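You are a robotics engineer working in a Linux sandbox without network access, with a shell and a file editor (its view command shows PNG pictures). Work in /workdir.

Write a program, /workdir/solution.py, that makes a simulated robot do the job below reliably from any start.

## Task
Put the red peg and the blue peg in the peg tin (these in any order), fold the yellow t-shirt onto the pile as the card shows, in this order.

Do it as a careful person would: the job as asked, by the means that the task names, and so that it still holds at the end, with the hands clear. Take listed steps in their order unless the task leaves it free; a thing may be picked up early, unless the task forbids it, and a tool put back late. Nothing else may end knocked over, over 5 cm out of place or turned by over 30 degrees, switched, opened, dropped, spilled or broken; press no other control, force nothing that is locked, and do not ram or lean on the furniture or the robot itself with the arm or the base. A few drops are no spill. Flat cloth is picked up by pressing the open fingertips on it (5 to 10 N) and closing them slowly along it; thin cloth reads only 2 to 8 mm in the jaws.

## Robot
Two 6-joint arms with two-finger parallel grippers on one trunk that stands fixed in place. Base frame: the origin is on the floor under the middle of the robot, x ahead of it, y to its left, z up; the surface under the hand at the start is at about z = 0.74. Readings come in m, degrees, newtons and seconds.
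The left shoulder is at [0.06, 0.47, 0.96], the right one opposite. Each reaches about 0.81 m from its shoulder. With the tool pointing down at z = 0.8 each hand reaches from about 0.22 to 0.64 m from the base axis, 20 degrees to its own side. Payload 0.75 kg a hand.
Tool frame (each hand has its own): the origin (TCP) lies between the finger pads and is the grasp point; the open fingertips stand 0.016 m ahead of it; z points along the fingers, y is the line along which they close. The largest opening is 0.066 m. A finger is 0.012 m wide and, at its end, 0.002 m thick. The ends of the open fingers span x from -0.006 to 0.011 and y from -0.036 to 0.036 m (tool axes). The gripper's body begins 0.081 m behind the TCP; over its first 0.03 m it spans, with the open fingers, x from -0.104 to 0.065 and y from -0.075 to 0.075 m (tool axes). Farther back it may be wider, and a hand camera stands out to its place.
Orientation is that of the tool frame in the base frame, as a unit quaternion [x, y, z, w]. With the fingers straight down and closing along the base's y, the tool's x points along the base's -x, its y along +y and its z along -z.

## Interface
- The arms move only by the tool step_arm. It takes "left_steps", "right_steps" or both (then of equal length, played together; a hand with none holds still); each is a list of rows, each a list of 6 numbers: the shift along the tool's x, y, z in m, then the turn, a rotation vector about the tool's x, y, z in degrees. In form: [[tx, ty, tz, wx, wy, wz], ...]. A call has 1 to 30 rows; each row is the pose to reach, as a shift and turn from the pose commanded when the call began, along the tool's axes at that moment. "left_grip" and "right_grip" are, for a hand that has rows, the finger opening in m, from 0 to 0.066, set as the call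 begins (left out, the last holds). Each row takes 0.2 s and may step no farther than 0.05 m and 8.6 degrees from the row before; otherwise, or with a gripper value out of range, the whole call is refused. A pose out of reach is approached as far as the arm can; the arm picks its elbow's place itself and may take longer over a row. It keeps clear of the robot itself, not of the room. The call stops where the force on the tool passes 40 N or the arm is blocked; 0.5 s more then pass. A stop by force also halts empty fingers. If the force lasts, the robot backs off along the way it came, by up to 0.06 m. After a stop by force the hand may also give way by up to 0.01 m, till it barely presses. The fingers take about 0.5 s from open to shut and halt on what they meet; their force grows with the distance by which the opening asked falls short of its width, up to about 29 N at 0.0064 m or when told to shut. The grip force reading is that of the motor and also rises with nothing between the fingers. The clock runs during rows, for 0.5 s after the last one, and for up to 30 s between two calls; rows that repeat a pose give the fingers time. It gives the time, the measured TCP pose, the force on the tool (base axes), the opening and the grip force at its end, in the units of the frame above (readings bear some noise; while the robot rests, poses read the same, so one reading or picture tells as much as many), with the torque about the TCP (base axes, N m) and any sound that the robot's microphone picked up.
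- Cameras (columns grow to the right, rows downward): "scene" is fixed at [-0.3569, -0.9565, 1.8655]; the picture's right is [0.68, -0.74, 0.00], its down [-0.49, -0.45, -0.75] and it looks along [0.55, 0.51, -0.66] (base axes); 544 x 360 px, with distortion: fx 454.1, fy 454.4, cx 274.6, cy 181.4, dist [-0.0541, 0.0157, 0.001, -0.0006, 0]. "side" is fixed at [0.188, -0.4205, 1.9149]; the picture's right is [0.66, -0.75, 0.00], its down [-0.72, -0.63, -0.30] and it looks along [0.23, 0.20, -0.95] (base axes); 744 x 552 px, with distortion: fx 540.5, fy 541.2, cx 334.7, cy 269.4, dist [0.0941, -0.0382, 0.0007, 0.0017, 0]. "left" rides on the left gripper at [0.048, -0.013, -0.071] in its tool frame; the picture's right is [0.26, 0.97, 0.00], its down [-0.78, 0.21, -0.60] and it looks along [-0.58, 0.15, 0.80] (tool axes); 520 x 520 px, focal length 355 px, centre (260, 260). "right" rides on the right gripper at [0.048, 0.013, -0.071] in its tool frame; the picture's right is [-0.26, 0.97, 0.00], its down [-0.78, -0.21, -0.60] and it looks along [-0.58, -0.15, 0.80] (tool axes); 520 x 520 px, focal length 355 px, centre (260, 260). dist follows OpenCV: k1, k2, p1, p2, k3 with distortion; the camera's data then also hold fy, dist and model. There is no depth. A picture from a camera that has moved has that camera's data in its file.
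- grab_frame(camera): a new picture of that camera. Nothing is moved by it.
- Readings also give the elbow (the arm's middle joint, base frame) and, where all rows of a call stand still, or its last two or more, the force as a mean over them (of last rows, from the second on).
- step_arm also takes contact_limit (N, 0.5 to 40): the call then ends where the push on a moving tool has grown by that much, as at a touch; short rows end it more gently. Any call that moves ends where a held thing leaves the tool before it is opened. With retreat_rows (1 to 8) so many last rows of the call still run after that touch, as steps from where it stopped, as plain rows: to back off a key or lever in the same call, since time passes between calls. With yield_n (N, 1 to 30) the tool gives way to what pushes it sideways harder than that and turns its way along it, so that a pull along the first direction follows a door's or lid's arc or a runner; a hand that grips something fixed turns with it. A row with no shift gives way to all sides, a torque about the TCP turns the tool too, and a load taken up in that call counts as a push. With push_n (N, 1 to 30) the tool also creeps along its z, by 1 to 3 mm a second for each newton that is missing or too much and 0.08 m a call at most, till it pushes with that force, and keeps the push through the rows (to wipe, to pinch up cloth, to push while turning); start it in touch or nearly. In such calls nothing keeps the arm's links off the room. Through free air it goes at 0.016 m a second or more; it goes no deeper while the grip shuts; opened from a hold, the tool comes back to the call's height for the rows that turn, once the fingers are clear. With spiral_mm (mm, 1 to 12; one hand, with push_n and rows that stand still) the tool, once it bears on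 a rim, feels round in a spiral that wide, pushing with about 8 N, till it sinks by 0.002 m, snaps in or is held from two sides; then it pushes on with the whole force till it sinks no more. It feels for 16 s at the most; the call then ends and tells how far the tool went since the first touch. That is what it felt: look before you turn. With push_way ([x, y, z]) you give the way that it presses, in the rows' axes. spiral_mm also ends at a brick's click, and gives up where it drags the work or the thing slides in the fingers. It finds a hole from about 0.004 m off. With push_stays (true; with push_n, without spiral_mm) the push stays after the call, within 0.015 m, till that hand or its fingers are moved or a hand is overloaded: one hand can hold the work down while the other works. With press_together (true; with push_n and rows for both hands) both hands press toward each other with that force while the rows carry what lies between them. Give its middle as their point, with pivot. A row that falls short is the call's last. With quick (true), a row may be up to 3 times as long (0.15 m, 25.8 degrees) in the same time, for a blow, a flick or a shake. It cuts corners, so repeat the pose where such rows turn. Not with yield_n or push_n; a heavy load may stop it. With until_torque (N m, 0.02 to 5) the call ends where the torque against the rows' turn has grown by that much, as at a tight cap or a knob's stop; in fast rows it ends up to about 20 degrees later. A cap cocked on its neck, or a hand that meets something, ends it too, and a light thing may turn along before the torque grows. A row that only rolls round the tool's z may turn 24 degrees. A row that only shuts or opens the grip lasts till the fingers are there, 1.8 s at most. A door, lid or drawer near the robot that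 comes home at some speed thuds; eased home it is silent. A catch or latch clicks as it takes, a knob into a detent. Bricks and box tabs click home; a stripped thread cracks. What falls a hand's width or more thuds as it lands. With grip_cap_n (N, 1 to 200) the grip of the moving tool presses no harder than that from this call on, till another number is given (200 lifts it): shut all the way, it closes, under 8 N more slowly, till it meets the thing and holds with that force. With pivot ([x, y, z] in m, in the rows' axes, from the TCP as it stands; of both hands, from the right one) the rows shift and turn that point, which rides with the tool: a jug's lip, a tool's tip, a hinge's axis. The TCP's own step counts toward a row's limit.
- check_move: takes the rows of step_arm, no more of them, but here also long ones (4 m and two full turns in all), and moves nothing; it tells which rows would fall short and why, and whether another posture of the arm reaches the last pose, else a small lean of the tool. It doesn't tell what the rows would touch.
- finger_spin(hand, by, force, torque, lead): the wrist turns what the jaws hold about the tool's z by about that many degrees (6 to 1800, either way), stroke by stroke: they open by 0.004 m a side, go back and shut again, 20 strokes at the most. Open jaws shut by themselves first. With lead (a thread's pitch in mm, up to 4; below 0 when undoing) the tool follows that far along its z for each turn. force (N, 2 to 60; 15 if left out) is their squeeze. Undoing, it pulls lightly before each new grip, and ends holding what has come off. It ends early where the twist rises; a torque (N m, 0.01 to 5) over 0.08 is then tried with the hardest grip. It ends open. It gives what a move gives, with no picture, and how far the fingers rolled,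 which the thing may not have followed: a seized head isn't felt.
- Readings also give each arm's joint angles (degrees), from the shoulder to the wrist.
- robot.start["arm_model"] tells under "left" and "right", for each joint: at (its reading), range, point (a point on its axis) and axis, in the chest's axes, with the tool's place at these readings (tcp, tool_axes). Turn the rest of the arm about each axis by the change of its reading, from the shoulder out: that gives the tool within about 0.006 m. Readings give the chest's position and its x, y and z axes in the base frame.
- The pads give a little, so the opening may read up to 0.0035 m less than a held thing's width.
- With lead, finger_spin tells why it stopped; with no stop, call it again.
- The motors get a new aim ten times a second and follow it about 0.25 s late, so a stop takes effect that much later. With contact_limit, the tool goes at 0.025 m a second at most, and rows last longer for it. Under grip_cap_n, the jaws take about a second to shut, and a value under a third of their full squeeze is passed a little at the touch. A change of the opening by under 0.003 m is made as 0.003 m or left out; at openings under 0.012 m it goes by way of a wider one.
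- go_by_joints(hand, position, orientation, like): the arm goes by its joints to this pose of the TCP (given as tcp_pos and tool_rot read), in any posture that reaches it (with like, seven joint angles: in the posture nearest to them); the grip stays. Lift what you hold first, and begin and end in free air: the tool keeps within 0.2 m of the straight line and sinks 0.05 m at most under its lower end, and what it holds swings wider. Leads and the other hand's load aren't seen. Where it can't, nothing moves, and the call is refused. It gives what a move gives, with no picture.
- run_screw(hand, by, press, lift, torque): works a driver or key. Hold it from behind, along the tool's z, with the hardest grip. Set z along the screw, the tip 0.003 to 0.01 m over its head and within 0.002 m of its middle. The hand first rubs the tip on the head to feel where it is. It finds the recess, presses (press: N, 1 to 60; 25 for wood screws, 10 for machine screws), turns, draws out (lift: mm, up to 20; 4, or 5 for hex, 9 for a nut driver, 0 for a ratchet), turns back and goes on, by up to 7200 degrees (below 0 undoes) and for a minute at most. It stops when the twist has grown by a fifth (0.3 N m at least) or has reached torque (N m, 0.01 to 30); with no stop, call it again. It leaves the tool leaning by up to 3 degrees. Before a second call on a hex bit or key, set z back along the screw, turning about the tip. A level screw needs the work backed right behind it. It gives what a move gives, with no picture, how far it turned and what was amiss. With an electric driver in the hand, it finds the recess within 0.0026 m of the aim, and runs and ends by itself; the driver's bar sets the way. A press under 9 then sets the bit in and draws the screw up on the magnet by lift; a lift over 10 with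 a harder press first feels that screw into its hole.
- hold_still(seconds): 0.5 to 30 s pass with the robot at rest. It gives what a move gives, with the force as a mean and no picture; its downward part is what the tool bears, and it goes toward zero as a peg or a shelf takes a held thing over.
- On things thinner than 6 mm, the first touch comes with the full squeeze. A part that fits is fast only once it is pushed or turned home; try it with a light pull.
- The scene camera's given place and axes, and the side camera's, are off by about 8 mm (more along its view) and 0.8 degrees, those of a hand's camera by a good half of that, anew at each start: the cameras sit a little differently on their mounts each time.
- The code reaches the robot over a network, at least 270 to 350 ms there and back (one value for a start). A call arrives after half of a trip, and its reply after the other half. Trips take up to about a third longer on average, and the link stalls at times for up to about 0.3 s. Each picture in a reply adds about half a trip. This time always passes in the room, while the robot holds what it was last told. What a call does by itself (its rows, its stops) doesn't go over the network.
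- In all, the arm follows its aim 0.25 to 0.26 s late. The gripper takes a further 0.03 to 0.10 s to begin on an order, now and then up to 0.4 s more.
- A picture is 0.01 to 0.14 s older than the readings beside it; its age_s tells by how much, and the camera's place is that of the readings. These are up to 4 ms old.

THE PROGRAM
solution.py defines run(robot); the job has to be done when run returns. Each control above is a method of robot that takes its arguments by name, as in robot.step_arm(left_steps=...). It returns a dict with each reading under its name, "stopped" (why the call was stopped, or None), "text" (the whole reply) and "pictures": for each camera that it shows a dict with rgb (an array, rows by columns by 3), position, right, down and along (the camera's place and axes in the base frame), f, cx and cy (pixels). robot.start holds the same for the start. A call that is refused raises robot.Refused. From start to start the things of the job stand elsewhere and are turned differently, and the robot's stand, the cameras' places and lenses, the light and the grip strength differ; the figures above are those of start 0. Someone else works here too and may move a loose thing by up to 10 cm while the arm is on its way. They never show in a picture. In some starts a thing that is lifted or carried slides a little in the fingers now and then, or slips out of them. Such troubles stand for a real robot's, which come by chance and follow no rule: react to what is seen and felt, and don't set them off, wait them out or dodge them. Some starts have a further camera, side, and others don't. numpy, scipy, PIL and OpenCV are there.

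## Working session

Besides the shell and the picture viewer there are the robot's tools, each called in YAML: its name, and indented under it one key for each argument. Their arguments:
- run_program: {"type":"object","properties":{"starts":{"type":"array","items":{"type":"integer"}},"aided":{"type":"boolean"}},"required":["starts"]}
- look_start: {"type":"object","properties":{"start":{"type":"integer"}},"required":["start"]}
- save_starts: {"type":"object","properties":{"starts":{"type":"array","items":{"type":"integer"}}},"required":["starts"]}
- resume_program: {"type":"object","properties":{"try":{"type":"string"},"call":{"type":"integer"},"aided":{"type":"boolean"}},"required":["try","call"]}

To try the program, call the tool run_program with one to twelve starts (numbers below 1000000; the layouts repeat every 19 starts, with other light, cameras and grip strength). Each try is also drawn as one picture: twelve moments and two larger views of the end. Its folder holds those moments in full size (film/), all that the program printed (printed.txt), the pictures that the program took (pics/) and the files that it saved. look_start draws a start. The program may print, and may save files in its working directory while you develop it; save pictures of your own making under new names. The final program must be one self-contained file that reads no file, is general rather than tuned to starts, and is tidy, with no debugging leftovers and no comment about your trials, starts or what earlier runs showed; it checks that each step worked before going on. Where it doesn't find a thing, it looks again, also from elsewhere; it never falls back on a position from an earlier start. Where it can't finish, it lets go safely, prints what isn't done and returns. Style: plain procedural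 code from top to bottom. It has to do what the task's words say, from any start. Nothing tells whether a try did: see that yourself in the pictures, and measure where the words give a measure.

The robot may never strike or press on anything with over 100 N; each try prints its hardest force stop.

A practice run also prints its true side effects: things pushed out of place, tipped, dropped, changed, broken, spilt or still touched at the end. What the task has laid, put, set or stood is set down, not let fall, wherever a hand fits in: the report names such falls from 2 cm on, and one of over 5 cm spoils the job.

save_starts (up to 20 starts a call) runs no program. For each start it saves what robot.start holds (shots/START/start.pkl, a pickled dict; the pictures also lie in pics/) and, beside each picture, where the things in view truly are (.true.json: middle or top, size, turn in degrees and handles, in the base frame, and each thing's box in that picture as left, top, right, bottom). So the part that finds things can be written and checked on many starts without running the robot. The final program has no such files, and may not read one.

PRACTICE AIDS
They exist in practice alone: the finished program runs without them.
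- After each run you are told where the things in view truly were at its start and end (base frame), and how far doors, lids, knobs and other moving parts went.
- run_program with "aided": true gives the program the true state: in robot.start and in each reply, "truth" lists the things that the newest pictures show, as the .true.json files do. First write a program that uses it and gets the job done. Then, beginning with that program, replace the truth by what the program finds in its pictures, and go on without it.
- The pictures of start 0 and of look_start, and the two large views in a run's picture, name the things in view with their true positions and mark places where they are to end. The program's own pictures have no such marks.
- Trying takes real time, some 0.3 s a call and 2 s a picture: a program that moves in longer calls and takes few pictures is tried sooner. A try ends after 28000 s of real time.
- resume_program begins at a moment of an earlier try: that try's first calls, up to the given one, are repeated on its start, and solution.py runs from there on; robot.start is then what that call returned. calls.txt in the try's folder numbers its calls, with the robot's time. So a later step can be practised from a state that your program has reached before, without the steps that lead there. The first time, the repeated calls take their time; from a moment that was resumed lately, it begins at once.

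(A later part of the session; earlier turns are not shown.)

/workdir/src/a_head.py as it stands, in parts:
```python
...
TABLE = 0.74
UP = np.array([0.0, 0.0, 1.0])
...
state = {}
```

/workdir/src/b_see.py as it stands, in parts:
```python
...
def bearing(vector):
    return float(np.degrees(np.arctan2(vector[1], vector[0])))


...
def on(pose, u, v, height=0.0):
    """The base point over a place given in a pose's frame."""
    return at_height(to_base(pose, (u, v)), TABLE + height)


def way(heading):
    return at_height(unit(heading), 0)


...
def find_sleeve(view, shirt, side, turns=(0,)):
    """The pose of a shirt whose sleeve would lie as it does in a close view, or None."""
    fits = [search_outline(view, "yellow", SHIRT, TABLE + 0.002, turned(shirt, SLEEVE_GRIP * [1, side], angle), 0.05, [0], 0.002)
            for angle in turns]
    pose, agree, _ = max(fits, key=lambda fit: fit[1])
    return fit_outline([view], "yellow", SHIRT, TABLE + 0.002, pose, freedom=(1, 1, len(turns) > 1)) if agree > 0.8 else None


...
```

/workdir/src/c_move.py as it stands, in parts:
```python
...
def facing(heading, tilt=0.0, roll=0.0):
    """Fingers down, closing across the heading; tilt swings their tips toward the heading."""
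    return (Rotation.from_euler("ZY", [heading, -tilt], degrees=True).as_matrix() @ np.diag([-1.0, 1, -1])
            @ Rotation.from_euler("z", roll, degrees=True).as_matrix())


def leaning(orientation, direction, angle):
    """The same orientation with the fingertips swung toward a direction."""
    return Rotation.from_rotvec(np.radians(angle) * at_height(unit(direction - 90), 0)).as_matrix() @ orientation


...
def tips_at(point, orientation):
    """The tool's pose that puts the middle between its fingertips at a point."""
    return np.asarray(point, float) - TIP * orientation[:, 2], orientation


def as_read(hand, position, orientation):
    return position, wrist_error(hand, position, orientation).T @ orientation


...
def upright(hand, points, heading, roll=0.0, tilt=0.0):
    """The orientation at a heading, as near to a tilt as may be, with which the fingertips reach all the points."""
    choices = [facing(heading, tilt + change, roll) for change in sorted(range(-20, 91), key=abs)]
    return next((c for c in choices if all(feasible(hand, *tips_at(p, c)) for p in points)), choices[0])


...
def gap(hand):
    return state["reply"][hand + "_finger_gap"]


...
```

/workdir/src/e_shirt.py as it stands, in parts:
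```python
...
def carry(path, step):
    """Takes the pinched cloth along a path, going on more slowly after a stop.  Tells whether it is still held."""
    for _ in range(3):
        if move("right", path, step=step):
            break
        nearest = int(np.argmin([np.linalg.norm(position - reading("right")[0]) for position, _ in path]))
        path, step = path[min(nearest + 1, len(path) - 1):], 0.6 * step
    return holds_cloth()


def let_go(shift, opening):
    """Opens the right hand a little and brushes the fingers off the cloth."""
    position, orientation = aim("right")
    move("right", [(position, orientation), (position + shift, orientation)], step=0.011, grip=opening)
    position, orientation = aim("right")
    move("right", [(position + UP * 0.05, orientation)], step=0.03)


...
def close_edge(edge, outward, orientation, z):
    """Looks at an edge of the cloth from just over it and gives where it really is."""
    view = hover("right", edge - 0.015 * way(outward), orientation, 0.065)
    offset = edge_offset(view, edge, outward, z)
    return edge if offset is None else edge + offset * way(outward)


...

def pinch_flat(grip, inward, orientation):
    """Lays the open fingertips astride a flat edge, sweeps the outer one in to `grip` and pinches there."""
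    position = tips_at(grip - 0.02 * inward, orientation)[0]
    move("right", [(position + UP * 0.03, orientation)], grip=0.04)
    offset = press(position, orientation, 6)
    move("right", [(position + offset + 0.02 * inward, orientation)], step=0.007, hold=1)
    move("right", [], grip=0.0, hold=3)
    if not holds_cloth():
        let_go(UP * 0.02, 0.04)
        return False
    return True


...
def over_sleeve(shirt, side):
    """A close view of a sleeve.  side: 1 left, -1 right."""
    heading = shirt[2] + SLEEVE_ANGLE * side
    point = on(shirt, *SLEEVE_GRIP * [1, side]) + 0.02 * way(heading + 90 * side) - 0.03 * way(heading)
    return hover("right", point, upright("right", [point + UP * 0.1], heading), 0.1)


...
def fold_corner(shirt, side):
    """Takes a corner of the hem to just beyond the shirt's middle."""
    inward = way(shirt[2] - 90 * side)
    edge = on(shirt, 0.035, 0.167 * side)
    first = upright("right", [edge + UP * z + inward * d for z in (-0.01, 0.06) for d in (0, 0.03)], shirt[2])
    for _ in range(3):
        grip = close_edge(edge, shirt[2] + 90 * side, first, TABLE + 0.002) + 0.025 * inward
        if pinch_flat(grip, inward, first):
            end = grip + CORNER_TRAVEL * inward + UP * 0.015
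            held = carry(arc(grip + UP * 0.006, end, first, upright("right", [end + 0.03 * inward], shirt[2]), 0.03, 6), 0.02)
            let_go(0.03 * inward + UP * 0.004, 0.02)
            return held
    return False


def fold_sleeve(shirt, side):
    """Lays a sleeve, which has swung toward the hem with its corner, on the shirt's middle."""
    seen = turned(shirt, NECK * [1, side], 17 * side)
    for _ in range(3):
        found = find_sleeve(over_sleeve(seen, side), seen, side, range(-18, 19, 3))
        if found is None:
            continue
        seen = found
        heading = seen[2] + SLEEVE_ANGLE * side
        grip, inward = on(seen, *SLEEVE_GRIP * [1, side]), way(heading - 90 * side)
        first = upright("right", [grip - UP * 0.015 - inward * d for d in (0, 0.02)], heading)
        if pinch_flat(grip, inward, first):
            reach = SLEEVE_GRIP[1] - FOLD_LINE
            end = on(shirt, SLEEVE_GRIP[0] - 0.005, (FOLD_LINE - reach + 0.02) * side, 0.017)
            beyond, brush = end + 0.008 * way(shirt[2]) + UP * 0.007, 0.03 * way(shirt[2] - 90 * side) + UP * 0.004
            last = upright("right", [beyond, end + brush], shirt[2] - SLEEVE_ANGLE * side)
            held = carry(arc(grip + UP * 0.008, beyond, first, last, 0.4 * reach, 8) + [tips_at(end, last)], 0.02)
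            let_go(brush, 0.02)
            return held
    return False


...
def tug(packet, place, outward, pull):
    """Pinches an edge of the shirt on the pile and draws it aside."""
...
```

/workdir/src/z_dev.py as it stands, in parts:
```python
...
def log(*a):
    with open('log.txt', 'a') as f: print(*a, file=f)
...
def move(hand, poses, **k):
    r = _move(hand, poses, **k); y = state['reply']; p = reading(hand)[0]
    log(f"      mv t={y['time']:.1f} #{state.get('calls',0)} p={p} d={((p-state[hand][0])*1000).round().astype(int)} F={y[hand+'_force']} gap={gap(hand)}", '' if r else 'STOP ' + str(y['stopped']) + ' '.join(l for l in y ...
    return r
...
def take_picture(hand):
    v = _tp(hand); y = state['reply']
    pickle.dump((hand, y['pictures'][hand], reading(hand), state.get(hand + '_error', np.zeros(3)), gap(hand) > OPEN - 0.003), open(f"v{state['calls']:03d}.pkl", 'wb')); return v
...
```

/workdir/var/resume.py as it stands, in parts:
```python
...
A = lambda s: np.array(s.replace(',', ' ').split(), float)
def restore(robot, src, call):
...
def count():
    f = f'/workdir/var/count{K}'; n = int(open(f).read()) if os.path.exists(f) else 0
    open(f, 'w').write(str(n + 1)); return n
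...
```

```bash
cd /workdir && cat var/resume.py && cat var/fix4.py && cat build.sh && sed -n 70,80p runs/058_start1366/calls.txt
```

```text
import glob
A = lambda s: np.array(s.replace(',', ' ').split(), float)
def restore(robot, src, call):
    state.clear(); state.update(robot=_Count(robot), reply=robot.start)
    L = open(f'/workdir/runs/{src}_start{K}/log.txt').read()
    L = ''.join(l for l in L.splitlines(True) if not re.search(r'#(\d+)', l) or int(re.search(r'#(\d+)', l).group(1)) <= call)
    for h in ('left', 'right'): state[h + '_error'] = A(re.findall(r'ERR ' + h + r' \[(.*?)\]', L)[-1])
    p, d = map(A, re.findall(r' p=\[(.*?)\] d=\[(.*?)\]', L)[-1])
    state['right'] = (p - d / 1000, reading('right')[1]); state['left'] = reading('left')
    for f in [f for f in sorted(glob.glob(f'/workdir/runs/{src}_start{K}/v*.pkl')) if int(f[-7:-4]) <= call][-12:]:
        h, pic, rd, e, o = pickle.load(open(f, 'rb'))
        if h == 'right' and o: make_view(h, pic, *rd)
    return L
def count():
    f = f'/workdir/var/count{K}'; n = int(open(f).read()) if os.path.exists(f) else 0
    open(f, 'w').write(str(n + 1)); return n
def snap(tag, cam='left'):
    im = state['robot'].grab_frame(camera=cam)['pictures'][cam]['rgb']; state['n'] = state.get('n', 0) + 1
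    if cam == 'left': im = im[::-1, ::-1][130:, 30:490]
    cv2.imwrite(f"o{state['n']:02d}_{tag}.png", np.ascontiguousarray(im[..., ::-1]))
def watch(target, heading=-70, distance=0.42, tilt=35):
    orientation = facing(heading, tilt)
    offset = np.array([0.048 - 0.44 * distance, -(0.013 - 0.115 * distance), 0.89 * distance - 0.071])
    travel("left", np.array(target) - orientation @ offset, orientation)
def truth(tag):
    r = state['robot'].r.grab_frame(camera='right'); T = {t['name']: t for t in r.get('truth', [])}
    y = T.get('yellow t-shirt'); tp = np.array(TP[K])
    log('TRUTH', tag, 'c', (to_own(tp, y['centre']) * 1000).round().astype(int), 'z', y['centre'][2], 'top', y['top_z'], 'corners', (to_own(tp, y['corners']) * 1000).round().astype(int).tolist(), 'own', (to_own(tp, y['own_corners']) * 1000).round().astype(int).tolist())
def plan_tug(packet, size, pile, sides, room):
    least, plan = askew(packet, pile) - 0.006, None
    for outward, along in product(sides, np.linspace(-0.3, 0.3, 7)):
        place = (unit(outward) / 2 + along * unit(outward + 90)) * size
        if (FOLDED_SIZE / 2 * unit(outward) - to_own(pile, to_base(packet, place))) @ unit(outward) < room:
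            continue
        for angle, length in product(range(-60, 61, 10), np.arange(0.008, 0.04, 0.003)):
            pull = length * unit(outward + angle)
            cost = askew(tugged(packet, place - 0.025 * unit(outward), pull), pile) + 0.03 * length
            if cost < least:
                least, plan = cost, (place, outward, pull)
    return plan
def tug(packet, place, outward, pull, lean, follow, gained):
    edge, inward = on(packet, *place, PILE_TOP - TABLE + 0.001), -way(packet[2] + outward)
    first = leaning(upright("right", [edge + 0.016 * inward], packet[2], -90 * (outward == 180)), bearing(inward), lean)
    last = Rotation.from_euler("z", tugged(packet, place, pull)[2] - packet[2], degrees=True).as_matrix() @ first
    pinch_edge(close_edge(edge, packet[2] + outward, first, PILE_TOP + 0.015), inward, first, follow, CLOSING)
    start = reading("right")[0]
    end = start + on(packet, *pull) - on(packet, 0, 0) + gained * inward
    move("right", [(start + UP * 0.02, first), (end + UP * 0.02, last), (end + UP * 0.008, last)], step=0.01)
    let_go(UP * 0.012 - 0.03 * inward, 0.035)
def run(robot):
    L = restore(robot, *AT[K]); n = count()
    pile = A(re.findall(r'find_pile\(view\) -> \[(.*?)\]', L)[-1])
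    p, r = state['right']
    state['right'] = p, min((as_read('right', p, facing(pile[2] + 5, t))[1] for t in range(-20, 50, 3)), key=lambda c: np.abs(c - r).sum())
    found = measure_on_pile(pile); truth('before')
    sides, room, how = VARS[K][n]
    plan = plan_tug(*found[:2], pile, sides, room)
    a = tugged(found[0], plan[0] - 0.025 * unit(plan[1]), plan[2]); log('PLAN', how, plan, (to_own(pile, a) * 1000).round(), round(a[2] - pile[2], 1))
    tug(found[0], *plan, *how)
    found = measure_on_pile(pile); truth('after')
VARS = {1308: [((90,), 0.008, (7, 0.8, 0.0)), ((90,), 0.008, (16, 0.8, 0.0))], 1241: [((90,), 0.008, (7, 0.8, 0.0)), ((90,), 0.008, (16, 0.8, 0.0))]}
AT = {1308: ('052', 216), 1241: ('041', 184)}
TP = {1308: (0.473, -0.632, -3), 1241: (0.545, -0.689, 5)}
#!/bin/bash
# build.sh [variant file] : dev build;  build.sh final : clean build
cd /workdir
if [ "$1" = final ]; then cat src/[a-e]_*.py > solution.py; else cat src/[a-e]_*.py src/z_dev.py $1 > solution.py; fi
python3 -c "import ast;ast.parse(open('solution.py').read())" && wc -l solution.py
70 101.0 s step_arm
71 101.3 s grab_frame
72 105.2 s step_arm
73 105.5 s grab_frame
74 107.8 s step_arm
75 108.2 s grab_frame
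76 111.0 s step_arm
77 111.4 s grab_frame
78 113.0 s step_arm
79 114.2 s step_arm
80 115.7 s step_arm
```

```bash
cd /workdir && cat > var/pin1.py <<'E'
def run(robot):
    L = restore(robot, *AT[K]); n = count()
    pile = A(re.findall(r'find_pile\(view\) -> \[(.*?)\]', L)[-1])
    shirt = A(re.findall(r'calibrate\[..\] -> \[(.*?)\]', L)[-1])
    p, r = state['right']
    state['right'] = p, min((as_read('right', p, facing(pile[2] + 5, t))[1] for t in range(-20, 50, 3)), key=lambda c: np.abs(c - r).sum())
    side = -1
    lean = VARS[n]
    inward = way(shirt[2] - 90 * side)
    for u in (0.035, 0.12, 0.2):
        edge = on(shirt, u, 0.167 * side)
        first = upright("right", [edge + UP * z + inward * d for z in (-0.01, 0.06) for d in (0, 0.03)], shirt[2])
        grip = close_edge(edge, shirt[2] + 90 * side, first, TABLE + 0.002) + 0.025 * inward
        first = leaning(first, bearing(inward), lean)
        ok = pinch_flat(grip, inward, first)
        g = gap('right')
        if ok:
            move('right', [tips_at(grip + UP * 0.02, first)], step=0.01); g2 = gap('right'); take_picture('right')
            move('right', [tips_at(grip + UP * 0.008 - 0.01 * inward, first)], step=0.01); let_go(UP * 0.02, 0.04)
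        print('lean', lean, 'u', u, ok, g, g2 if ok else None)
VARS = [3, -3, 0, 1.5, 6]
AT = {1366: ('058', 75)}
E
rm -f var/count1366; ./build.sh "var/resume.py var/pin1.py"
```

```text
1257 solution.py
```

resume_program:
  try: "058_start1366"
  call: 75

```text
start 1366: the program ran to its end; ended at 160 s after 40 calls; force stops 0; side effects: none; picture: runs/059_start1366/film.png
truly, at the start (base frame, m): red peg middle [0.328, 0.06, 0.748], turned -82.0 degrees; wash tin top [0.495, 0.12, 0.744], turned -90.0 degrees; blue peg middle [0.392, 0.129, 0.748], turned 123.0 degrees; yellow t-shirt middle [0.531, -0.23, 0.742], its own corners (two of the hem, then the upper outer ends) [[0.309, -0.408, 0.742], [0.291, -0.076, 0.742], [0.633, 0.028, 0.743], [0.659, -0.476, 0.743]], the middle of its top edge [0.734, -0.219, 0.742], 100% lying open; peg tin middle [0.495, 0.12, 0.757], turned -90.0 degrees
truly, at the end (base frame, m): red peg middle [0.512, 0.125, 0.752], turned -91.0 degrees; wash tin top [0.491, 0.124, 0.744], turned -91.0 degrees; blue peg middle [0.478, 0.13, 0.752], turned 89.0 degrees; yellow t-shirt middle [0.522, -0.232, 0.743], its own corners (two of the hem, then the upper outer ends) [[0.316, -0.404, 0.742], [0.289, -0.077, 0.742], [0.636, 0.021, 0.742], [0.613, -0.476, 0.741]], the middle of its top edge [0.721, -0.233, 0.742], 100% lying open; folded green t-shirt middle [0.465, -0.594, 0.75], turned -78.0 degrees; folded blue t-shirt middle [0.455, -0.606, 0.771], turned -76.0 degrees; folding card middle [0.86, -0.346, 0.873], turned -90.0 degrees
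lean 3 u 0.035 True 0.0023 0.0021
lean 3 u 0.12 True 0.0021 0.0021
lean 3 u 0.2 True 0.0021 0.0021
```

resume_program:
  try: "058_start1366"
  call: 75

```text
start 1366: the program ran to its end; ended at 147 s after 27 calls; force stops 0; side effects: none; picture: runs/060_start1366/film.png
truly, at the start (base frame, m): red peg middle [0.328, 0.06, 0.748], turned -82.0 degrees; wash tin top [0.495, 0.12, 0.744], turned -90.0 degrees; blue peg middle [0.392, 0.129, 0.748], turned 123.0 degrees; yellow t-shirt middle [0.531, -0.23, 0.742], its own corners (two of the hem, then the upper outer ends) [[0.309, -0.408, 0.742], [0.291, -0.076, 0.742], [0.633, 0.028, 0.743], [0.659, -0.476, 0.743]], the middle of its top edge [0.734, -0.219, 0.742], 100% lying open; peg tin middle [0.495, 0.12, 0.757], turned -90.0 degrees
truly, at the end (base frame, m): red peg middle [0.512, 0.125, 0.752], turned -91.0 degrees; wash tin top [0.491, 0.124, 0.744], turned -91.0 degrees; blue peg middle [0.478, 0.13, 0.752], turned 89.0 degrees; yellow t-shirt middle [0.522, -0.23, 0.743], its own corners (two of the hem, then the upper outer ends) [[0.308, -0.405, 0.742], [0.286, -0.079, 0.742], [0.629, 0.023, 0.742], [0.625, -0.473, 0.742]], the middle of its top edge [0.724, -0.227, 0.742], 100% lying open; folded green t-shirt middle [0.465, -0.594, 0.75], turned -78.0 degrees; folded blue t-shirt middle [0.455, -0.606, 0.771], turned -76.0 degrees; folding card middle [0.86, -0.346, 0.873], turned -90.0 degrees
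lean -3 u 0.035 False 0.0399 None
lean -3 u 0.12 False 0.0399 None
lean -3 u 0.2 False 0.0399 None
```

resume_program:
  try: "058_start1366"
  call: 75

```text
start 1366: the program ran to its end; ended at 156 s after 36 calls; force stops 0; side effects: none; picture: runs/061_start1366/film.png
truly, at the start (base frame, m): red peg middle [0.328, 0.06, 0.748], turned -82.0 degrees; wash tin top [0.495, 0.12, 0.744], turned -90.0 degrees; blue peg middle [0.392, 0.129, 0.748], turned 123.0 degrees; yellow t-shirt middle [0.531, -0.23, 0.742], its own corners (two of the hem, then the upper outer ends) [[0.309, -0.408, 0.742], [0.291, -0.076, 0.742], [0.633, 0.028, 0.743], [0.659, -0.476, 0.743]], the middle of its top edge [0.734, -0.219, 0.742], 100% lying open; peg tin middle [0.495, 0.12, 0.757], turned -90.0 degrees
truly, at the end (base frame, m): red peg middle [0.512, 0.125, 0.752], turned -91.0 degrees; wash tin top [0.491, 0.124, 0.744], turned -91.0 degrees; blue peg middle [0.478, 0.13, 0.752], turned 89.0 degrees; yellow t-shirt middle [0.522, -0.231, 0.743], its own corners (two of the hem, then the upper outer ends) [[0.312, -0.408, 0.742], [0.289, -0.076, 0.742], [0.635, 0.022, 0.742], [0.614, -0.476, 0.742]], the middle of its top edge [0.721, -0.231, 0.742], 100% lying open; folded green t-shirt middle [0.465, -0.594, 0.75], turned -78.0 degrees; folded blue t-shirt middle [0.455, -0.606, 0.771], turned -76.0 degrees; folding card middle [0.86, -0.346, 0.873], turned -90.0 degrees
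lean 0 u 0.035 False 0.0399 None
lean 0 u 0.12 True 0.0021 0.0019
lean 0 u 0.2 True 0.0021 0.0021
```

```bash
cd /workdir && echo 4 > var/count1366 && cat runs/*/log.txt | grep -o "STOP.*" | sed 's/[0-9.]\+/N/g' | sort | uniq -c | sort -rn | head -20; grep -l -i "sound\|heard" runs/*/log.txt | wc -l; for f in runs/0[3-5]*/log.txt; do n=$(grep -c "carry_peg" $f); [ $n -gt 2 ] && echo $f $n; done
```

```text
    145 STOP stopped in row N (right hand): the held thing left the tool; the commanded pose is now the measured one 
     37 STOP Noneright hand out of reach, approached as far as the arm can: row N (row N: the arm would meet the robot's body; short by N m and N degrees) 
     34 STOP Noneleft hand out of reach, approached as far as the arm can: row N (row N: joint N at its end (N is at the shoulder); short by N m and N degrees) 
     32 STOP stopped in row N (right hand): the force on the tool passed its limit at N N (the readings are from after the stop); the commanded pose is now the measured one 
     20 STOP Noneright hand out of reach, approached as far as the arm can: row N (row N: joint N at its end (N is at the shoulder); short by N m and N degrees) 
     18 STOP Noneright hand out of reach, approached as far as the arm can: row N (row N: the arm is stretched; short by N m and N degrees) 
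      3 STOP t=N/N p=[ N -N  N] p-c=[ N  N -N] F=[N, N, N] gap=N gf=N  ["right hand out of reach, approached as far as the arm can: row N (row N: the arm would meet the robot's body; short by N m and N degrees)"]
      2 STOP t=N/N p=[ N -N  N] p-c=[N  N -N] F=[-N, N, N] gap=N gf=N stopped in row N (right hand): the arm was blocked (arm near the robot's body); the commanded pose is now the measured one 
      2 STOP t=N/N p=[ N -N  N] p-c=[-N   N  -N] F=[-N, -N, N] gap=N gf=N  ['right hand out of reach, approached as far as the arm can: row N (row N: joint N at its end (N is at the shoulder); short by N m and N degrees)']
      2 STOP Noneleft hand out of reach, approached as far as the arm can: row N (row N: the arm is stretched; short by N m and N degrees) 
      1 STOP t=N/N p=[N N N ] p-c=[ N N  N] F=[-N, N, N] gap=N gf=N  ['left hand out of reach, approached as far as the arm can: row N (row N: joint N at its end (N is at the shoulder); short by N m and N degrees)']
      1 STOP t=N/N p=[ N -N  N] p-c=[N N N] F=[-N, -N, N] gap=N gf=N  ['right hand out of reach, approached as far as the arm can: row N (row N: joint N at its end (N is at the shoulder); short by N m and N degrees)']
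      1 STOP t=N/N p=[ N -N  N] p-c=[-N N N] F=[-N, -N, N] gap=N gf=N stopped in row N (right hand): the held thing left the tool; the commanded pose is now the measured one 
      1 STOP t=N/N p=[ N -N  N] p-c=[-N -N N] F=[-N, -N, N] gap=N gf=N  ['right hand out of reach, approached as far as the arm can: row N (row N: joint N at its end (N is at the shoulder); short by N m and N degrees)']
      1 STOP t=N/N p=[ N -N  N] p-c=[-N -N   N] F=[-N, -N, N] gap=N gf=N stopped in row N (right hand): the force on the tool passed its limit at N N (the readings are from after the stop); the commanded pose is now the measured one 
      1 STOP t=N/N p=[ N -N  N] p-c=[-N  -N  N] F=[-N, -N, N] gap=N gf=N  ["right hand out of reach, approached as far as the arm can: row N (row N: the arm would meet the robot's body; short by N m and N degrees)"]
      1 STOP t=N/N p=[ N -N  N] p-c=[-N  -N   N] F=[-N, -N, N] gap=N gf=N  ["right hand out of reach, approached as far as the arm can: row N (row N: the arm would meet the robot's body; short by N m and N degrees)"]
      1 STOP t=N/N p=[ N -N  N] p-c=[-N   N   N] F=[-N, N, N] gap=N gf=N stopped in row N (right hand): the force on the tool passed its limit at N N (the readings are from after the stop) (hand on the robot's body); the commanded pose is now the measured one 
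      1 STOP t=N/N p=[ N -N  N] p-c=[-N   N   N] F=[-N, -N, N] gap=N gf=N  ['right hand out of reach, approached as far as the arm can: row N (row N: joint N at its end (N is at the shoulder); short by N m and N degrees)']
      1 STOP t=N/N p=[ N -N  N] p-c=[-N   N   -N] F=[-N, -N, N] gap=N gf=N  ['right hand out of reach, approached as far as the arm can: row N (row N: joint N at its end (N is at the shoulder); short by N m and N degrees)']
0
```

resume_program:
  try: "058_start1366"
  call: 75

```text
start 1366: the program ran to its end; ended at 160 s after 40 calls; force stops 0; side effects: none; picture: runs/062_start1366/film.png
truly, at the start (base frame, m): red peg middle [0.328, 0.06, 0.748], turned -82.0 degrees; wash tin top [0.495, 0.12, 0.744], turned -90.0 degrees; blue peg middle [0.392, 0.129, 0.748], turned 123.0 degrees; yellow t-shirt middle [0.531, -0.23, 0.742], its own corners (two of the hem, then the upper outer ends) [[0.309, -0.408, 0.742], [0.291, -0.076, 0.742], [0.633, 0.028, 0.743], [0.659, -0.476, 0.743]], the middle of its top edge [0.734, -0.219, 0.742], 100% lying open; peg tin middle [0.495, 0.12, 0.757], turned -90.0 degrees
truly, at the end (base frame, m): red peg middle [0.512, 0.125, 0.752], turned -91.0 degrees; wash tin top [0.491, 0.124, 0.744], turned -91.0 degrees; blue peg middle [0.478, 0.13, 0.752], turned 89.0 degrees; yellow t-shirt middle [0.518, -0.249, 0.743], its own corners (two of the hem, then the upper outer ends) [[0.31, -0.426, 0.744], [0.284, -0.099, 0.742], [0.619, 0.006, 0.742], [0.622, -0.49, 0.741]], the middle of its top edge [0.719, -0.242, 0.742], 100% lying open; folded green t-shirt middle [0.465, -0.594, 0.75], turned -78.0 degrees; folded blue t-shirt middle [0.455, -0.606, 0.771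], turned -76.0 degrees; folding card middle [0.86, -0.346, 0.873], turned -90.0 degrees
lean 6 u 0.035 True 0.0032 0.0032
lean 6 u 0.12 True 0.0021 0.0021
lean 6 u 0.2 True 0.0021 0.0021
```

```bash
cd /workdir; grep -c "held thing left" runs/*/log.txt | grep -v ":0" | sed 's/_start.*:/ /' | awk '{a[$1]+=$2; n[$1]++} END {for (k in a) print k, a[k], n[k]}' | sort; for f in runs/058*/log.txt runs/057*/log.txt; do grep -A3 "held thing left" $f | cut -c1-150 | awk -v f=$f '/held thing/{s=$0} /->/{if(s){print f, substr(s,7,100), "||", substr($0,1,40); s=""}}'; done | head -40
```

```text
runs/008 2 1
runs/016 1 1
runs/017 1 1
runs/019 5 4
runs/020 5 5
runs/021 8 8
runs/022 5 5
runs/023 5 5
runs/024 10 9
runs/025 13 11
runs/026 12 10
runs/027 10 9
runs/031 12 10
runs/041 10 8
runs/044 2 1
runs/045 9 9
runs/046 1 1
runs/049 1 1
runs/050 1 1
runs/052 11 10
runs/053 1 1
runs/057 10 9
runs/058 12 9
runs/058_start1359/log.txt mv t=356.0 #221 p=[ 0.414  -0.56    0.8032] d=[0 0 0] F=[-3.3, -0.2, 4.2] gap=0.0189 STOP stopped in || 357.9 #222 pinch_edge([ 0.373 -0.564  0.
runs/058_start1363/log.txt mv t=374.1 #227 p=[ 0.3579 -0.6864  0.8012] d=[0 0 0] F=[-1.5, 1.0, 8.0] gap=0.0338 STOP stopped in  || 377.8 #229 pinch_edge([ 0.358 -0.719  0.
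runs/058_start1367/log.txt mv t=377.3 #219 p=[ 0.47   -0.7211  0.8053] d=[0 0 0] F=[-5.3, 2.2, 4.2] gap=0.0203 STOP stopped in  || 378.9 #220 pinch_edge([ 0.483 -0.755  0.
runs/057_start1330/log.txt mv t=380.9 #236 p=[ 0.2744 -0.7285  0.8032] d=[0 0 0] F=[-0.3, 0.7, 7.3] gap=0.0331 STOP stopped in  || 383.9 #238 pinch_edge([ 0.258 -0.76   0.
runs/057_start1339/log.txt mv t=347.2 #213 p=[ 0.4587 -0.7917  0.8029] d=[0 0 0] F=[1.9, -2.9, 6.1] gap=0.0208 STOP stopped in  || 348.8 #214 pinch_edge([ 0.455 -0.828  0.
```

```bash
cd /workdir && python3 - <<'E'
import glob,re,collections
c=collections.Counter()
for f in sorted(glob.glob('runs/0[3-5]*/log.txt')):
    L=open(f).read().split('\n')
    for i,l in enumerate(L):
        if 'held thing left' in l:
            prev=next((re.search(r'#\d+ (\w+)\(',x).group(1) for x in L[i::-1] if re.search(r'#\d+ (\w+)\(',x)),None)
            nxt=next((re.search(r'#\d+ (\w+)',x).group(1) for x in L[i:] if re.search(r'#\d+ (\w+)[\(\[]',x)),None)
            c[(prev,nxt)]+=1
print(c)
E
grep -B3 -A3 "held thing left" runs/058_start1349/log.txt runs/058_start1350/log.txt | cut -d/ -f3- | cut -c1-170
```

```text
Counter({('press', 'pinch_edge'): 69, ('press', 'gather'): 1})
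log.txt-      mv t=243.2 #148 p=[ 0.2869 -0.2817  0.7612] d=[5 4 6] F=[-2.5, 0.2, 17.9] gap=0.066  
log.txt-243.2 #148 press([ 0.286 -0.284  0.761],#,5.5000) -> [-0.004 -0.002 -0.006]
log.txt-      mv t=244.3 #149 p=[ 0.2834 -0.2813  0.7601] d=[-3  4  6] F=[-11.3, -3.0, 22.3] gap=0.0523  
log.txt:      mv t=246.1 #150 p=[ 0.2845 -0.2816  0.7594] d=[0 0 0] F=[-0.5, -1.6, 2.8] gap=0.0382 STOP stopped in row 1 (right hand): the held thing left the tool; the c
log.txt-      mv t=247.2 #151 p=[ 0.2916 -0.2832  0.7594] d=[-2  2  4] F=[-7.0, -1.5, 12.5] gap=0.026  
log.txt-      mv t=248.8 #152 p=[ 0.2963 -0.2824  0.7597] d=[-1  3  5] F=[-7.7, -3.6, 16.4] gap=0.0166  
log.txt-      mv t=250.3 #153 p=[ 0.3007 -0.2814  0.7599] d=[1 4 5] F=[-9.0, -5.6, 20.2] gap=0.0062  
--
log.txt-      mv t=240.2 #147 p=[ 0.2975 -0.1619  0.7606] d=[4 3 6] F=[1.8, 0.9, 3.9] gap=0.0658  
log.txt-      mv t=241.3 #148 p=[ 0.2975 -0.162   0.7602] d=[4 3 9] F=[-1.5, -3.4, 14.2] gap=0.0658  
log.txt-241.3 #148 press([ 0.296 -0.164  0.761],#,5.5000) -> [-0.002 -0.001 -0.009]
log.txt:      mv t=243.1 #149 p=[ 0.2955 -0.1614  0.7599] d=[0 0 0] F=[1.1, 0.9, 2.8] gap=0.051 STOP stopped in row 1 (right hand): the held thing left the tool; the comm
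log.txt-      mv t=244.1 #150 p=[ 0.3005 -0.1592  0.7596] d=[-1  6 10] F=[-7.1, -6.1, 18.1] gap=0.0381  
log.txt-      mv t=245.7 #151 p=[ 0.3052 -0.1586  0.76  ] d=[0 6 9] F=[-5.3, -6.1, 16.2] gap=0.0253  
log.txt-      mv t=247.2 #152 p=[ 0.3082 -0.158   0.7608] d=[ 0  7 10] F=[-5.0, -4.1, 15.7] gap=0.0158  
```

```bash
cd /workdir && python3 - <<'E'
s=open('src/e_shirt.py').read()
s=s.replace('''def pinch_flat(grip, inward, orientation):
    """Lays the open fingertips astride a flat edge, sweeps the outer one in to `grip` and pinches there."""
    position =''','''def pinch_flat(grip, inward, orientation, lean):
    """Lays the open fingertips astride a flat edge, sweeps the outer one in to `grip` and pinches there.

    The hand leans so that the outer finger reaches the table and doesn't pass over the cloth.
    """
    orientation = leaning(orientation, bearing(inward), lean)
    position =''')
s=s.replace('''    for _ in range(3):
        grip = close_edge(edge, shirt[2] + 90 * side, first, TABLE + 0.002) + 0.025 * inward
        if pinch_flat(grip, inward, first):''','''    for lean in (1.5, 4, 6):
        grip = close_edge(edge, shirt[2] + 90 * side, first, TABLE + 0.002) + 0.025 * inward
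        if pinch_flat(grip, inward, first, lean):''')
s=s.replace('''            let_go(0.03 * inward + UP * 0.004, 0.02)
            return held
''','''            let_go(0.03 * inward + UP * 0.004, 0.02)
            if held:
                return True
''')
s=s.replace('''    for _ in range(3):
        found = find_sleeve(over_sleeve(seen, side)''','''    for lean in (0, 2, 4):
        found = find_sleeve(over_sleeve(seen, side)''')
s=s.replace("        if pinch_flat(grip, inward, first):\n            reach","        if pinch_flat(grip, inward, first, lean):\n            reach")
s=s.replace('''            let_go(brush, 0.02)
            return held
''','''            let_go(brush, 0.02)
            if held:
                return True
''')
open('src/e_shirt.py','w').write(s)
E
grep -n "pinch_flat" src/e_shirt.py
python3 - <<'E'
import glob,re,cv2,numpy as np
ims=[]
for f in sorted(glob.glob('/workdir/runs/05[278]*/log.txt')):
    L=open(f).read()
    if ' tug(' in L:
        d=f[:-8]; print(d[-13:], [l for l in L.split('\n') if l.startswith('FINAL')], re.findall(r' tug\(.*?\],\[.*?\],(-?\d+)',L))
        fs=sorted(glob.glob(d+'/o*final.png'))
        for k,g in enumerate((fs[0],fs[-1])):
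            im=cv2.imread(g); cv2.putText(im,d[-4:]+' '+'ba'[k],(4,16),0,0.55,(255,255,255),2); ims.append(im)
while len(ims)%6: ims.append(np.zeros_like(ims[0]))
cv2.imwrite('/workdir/v/a.png',np.vstack([np.hstack(ims[i:i+6]) for i in range(0,len(ims),6)]))
E
```

```text
91:def pinch_flat(grip, inward, orientation, lean):
163:        if pinch_flat(grip, inward, first, lean):
183:        if pinch_flat(grip, inward, first, lean):
057_start1330 ['FINAL [5. 9.] -6.5 [216. 185.] 0.944 askew 22', 'FINAL [ 4. -3.] 4.0 [220. 179.] 0.944 askew 10'] ['-90']
057_start1332 ['FINAL [4. 3.] -7.0 [222. 183.] 0.845 askew 17', 'FINAL [-2.  5.] -4.5 [225. 181.] 0.915 askew 14'] ['180']
057_start1339 ['FINAL [4. 7.] -5.0 [228. 179.] 0.95 askew 17', 'FINAL [ 3. -2.] 1.5 [229. 181.] 0.86 askew 5'] ['-90']
058_start1359 ['FINAL [4. 5.] -8.5 [221. 183.] 0.848 askew 22', 'FINAL [-1.  3.] -2.5 [224. 181.] 0.848 askew 8'] ['180']
058_start1363 ['FINAL [10. 12.] -7.5 [214. 177.] 0.816 askew 27', 'FINAL [ 8. -1.] 0.5 [216. 174.] 0.931 askew 8'] ['-90']
058_start1367 ['FINAL [ 7. 13.] -4.5 [218. 185.] 0.953 askew 22', 'FINAL [3. 2.] 1.5 [223. 184.] 0.86 askew 5'] ['-90']
```

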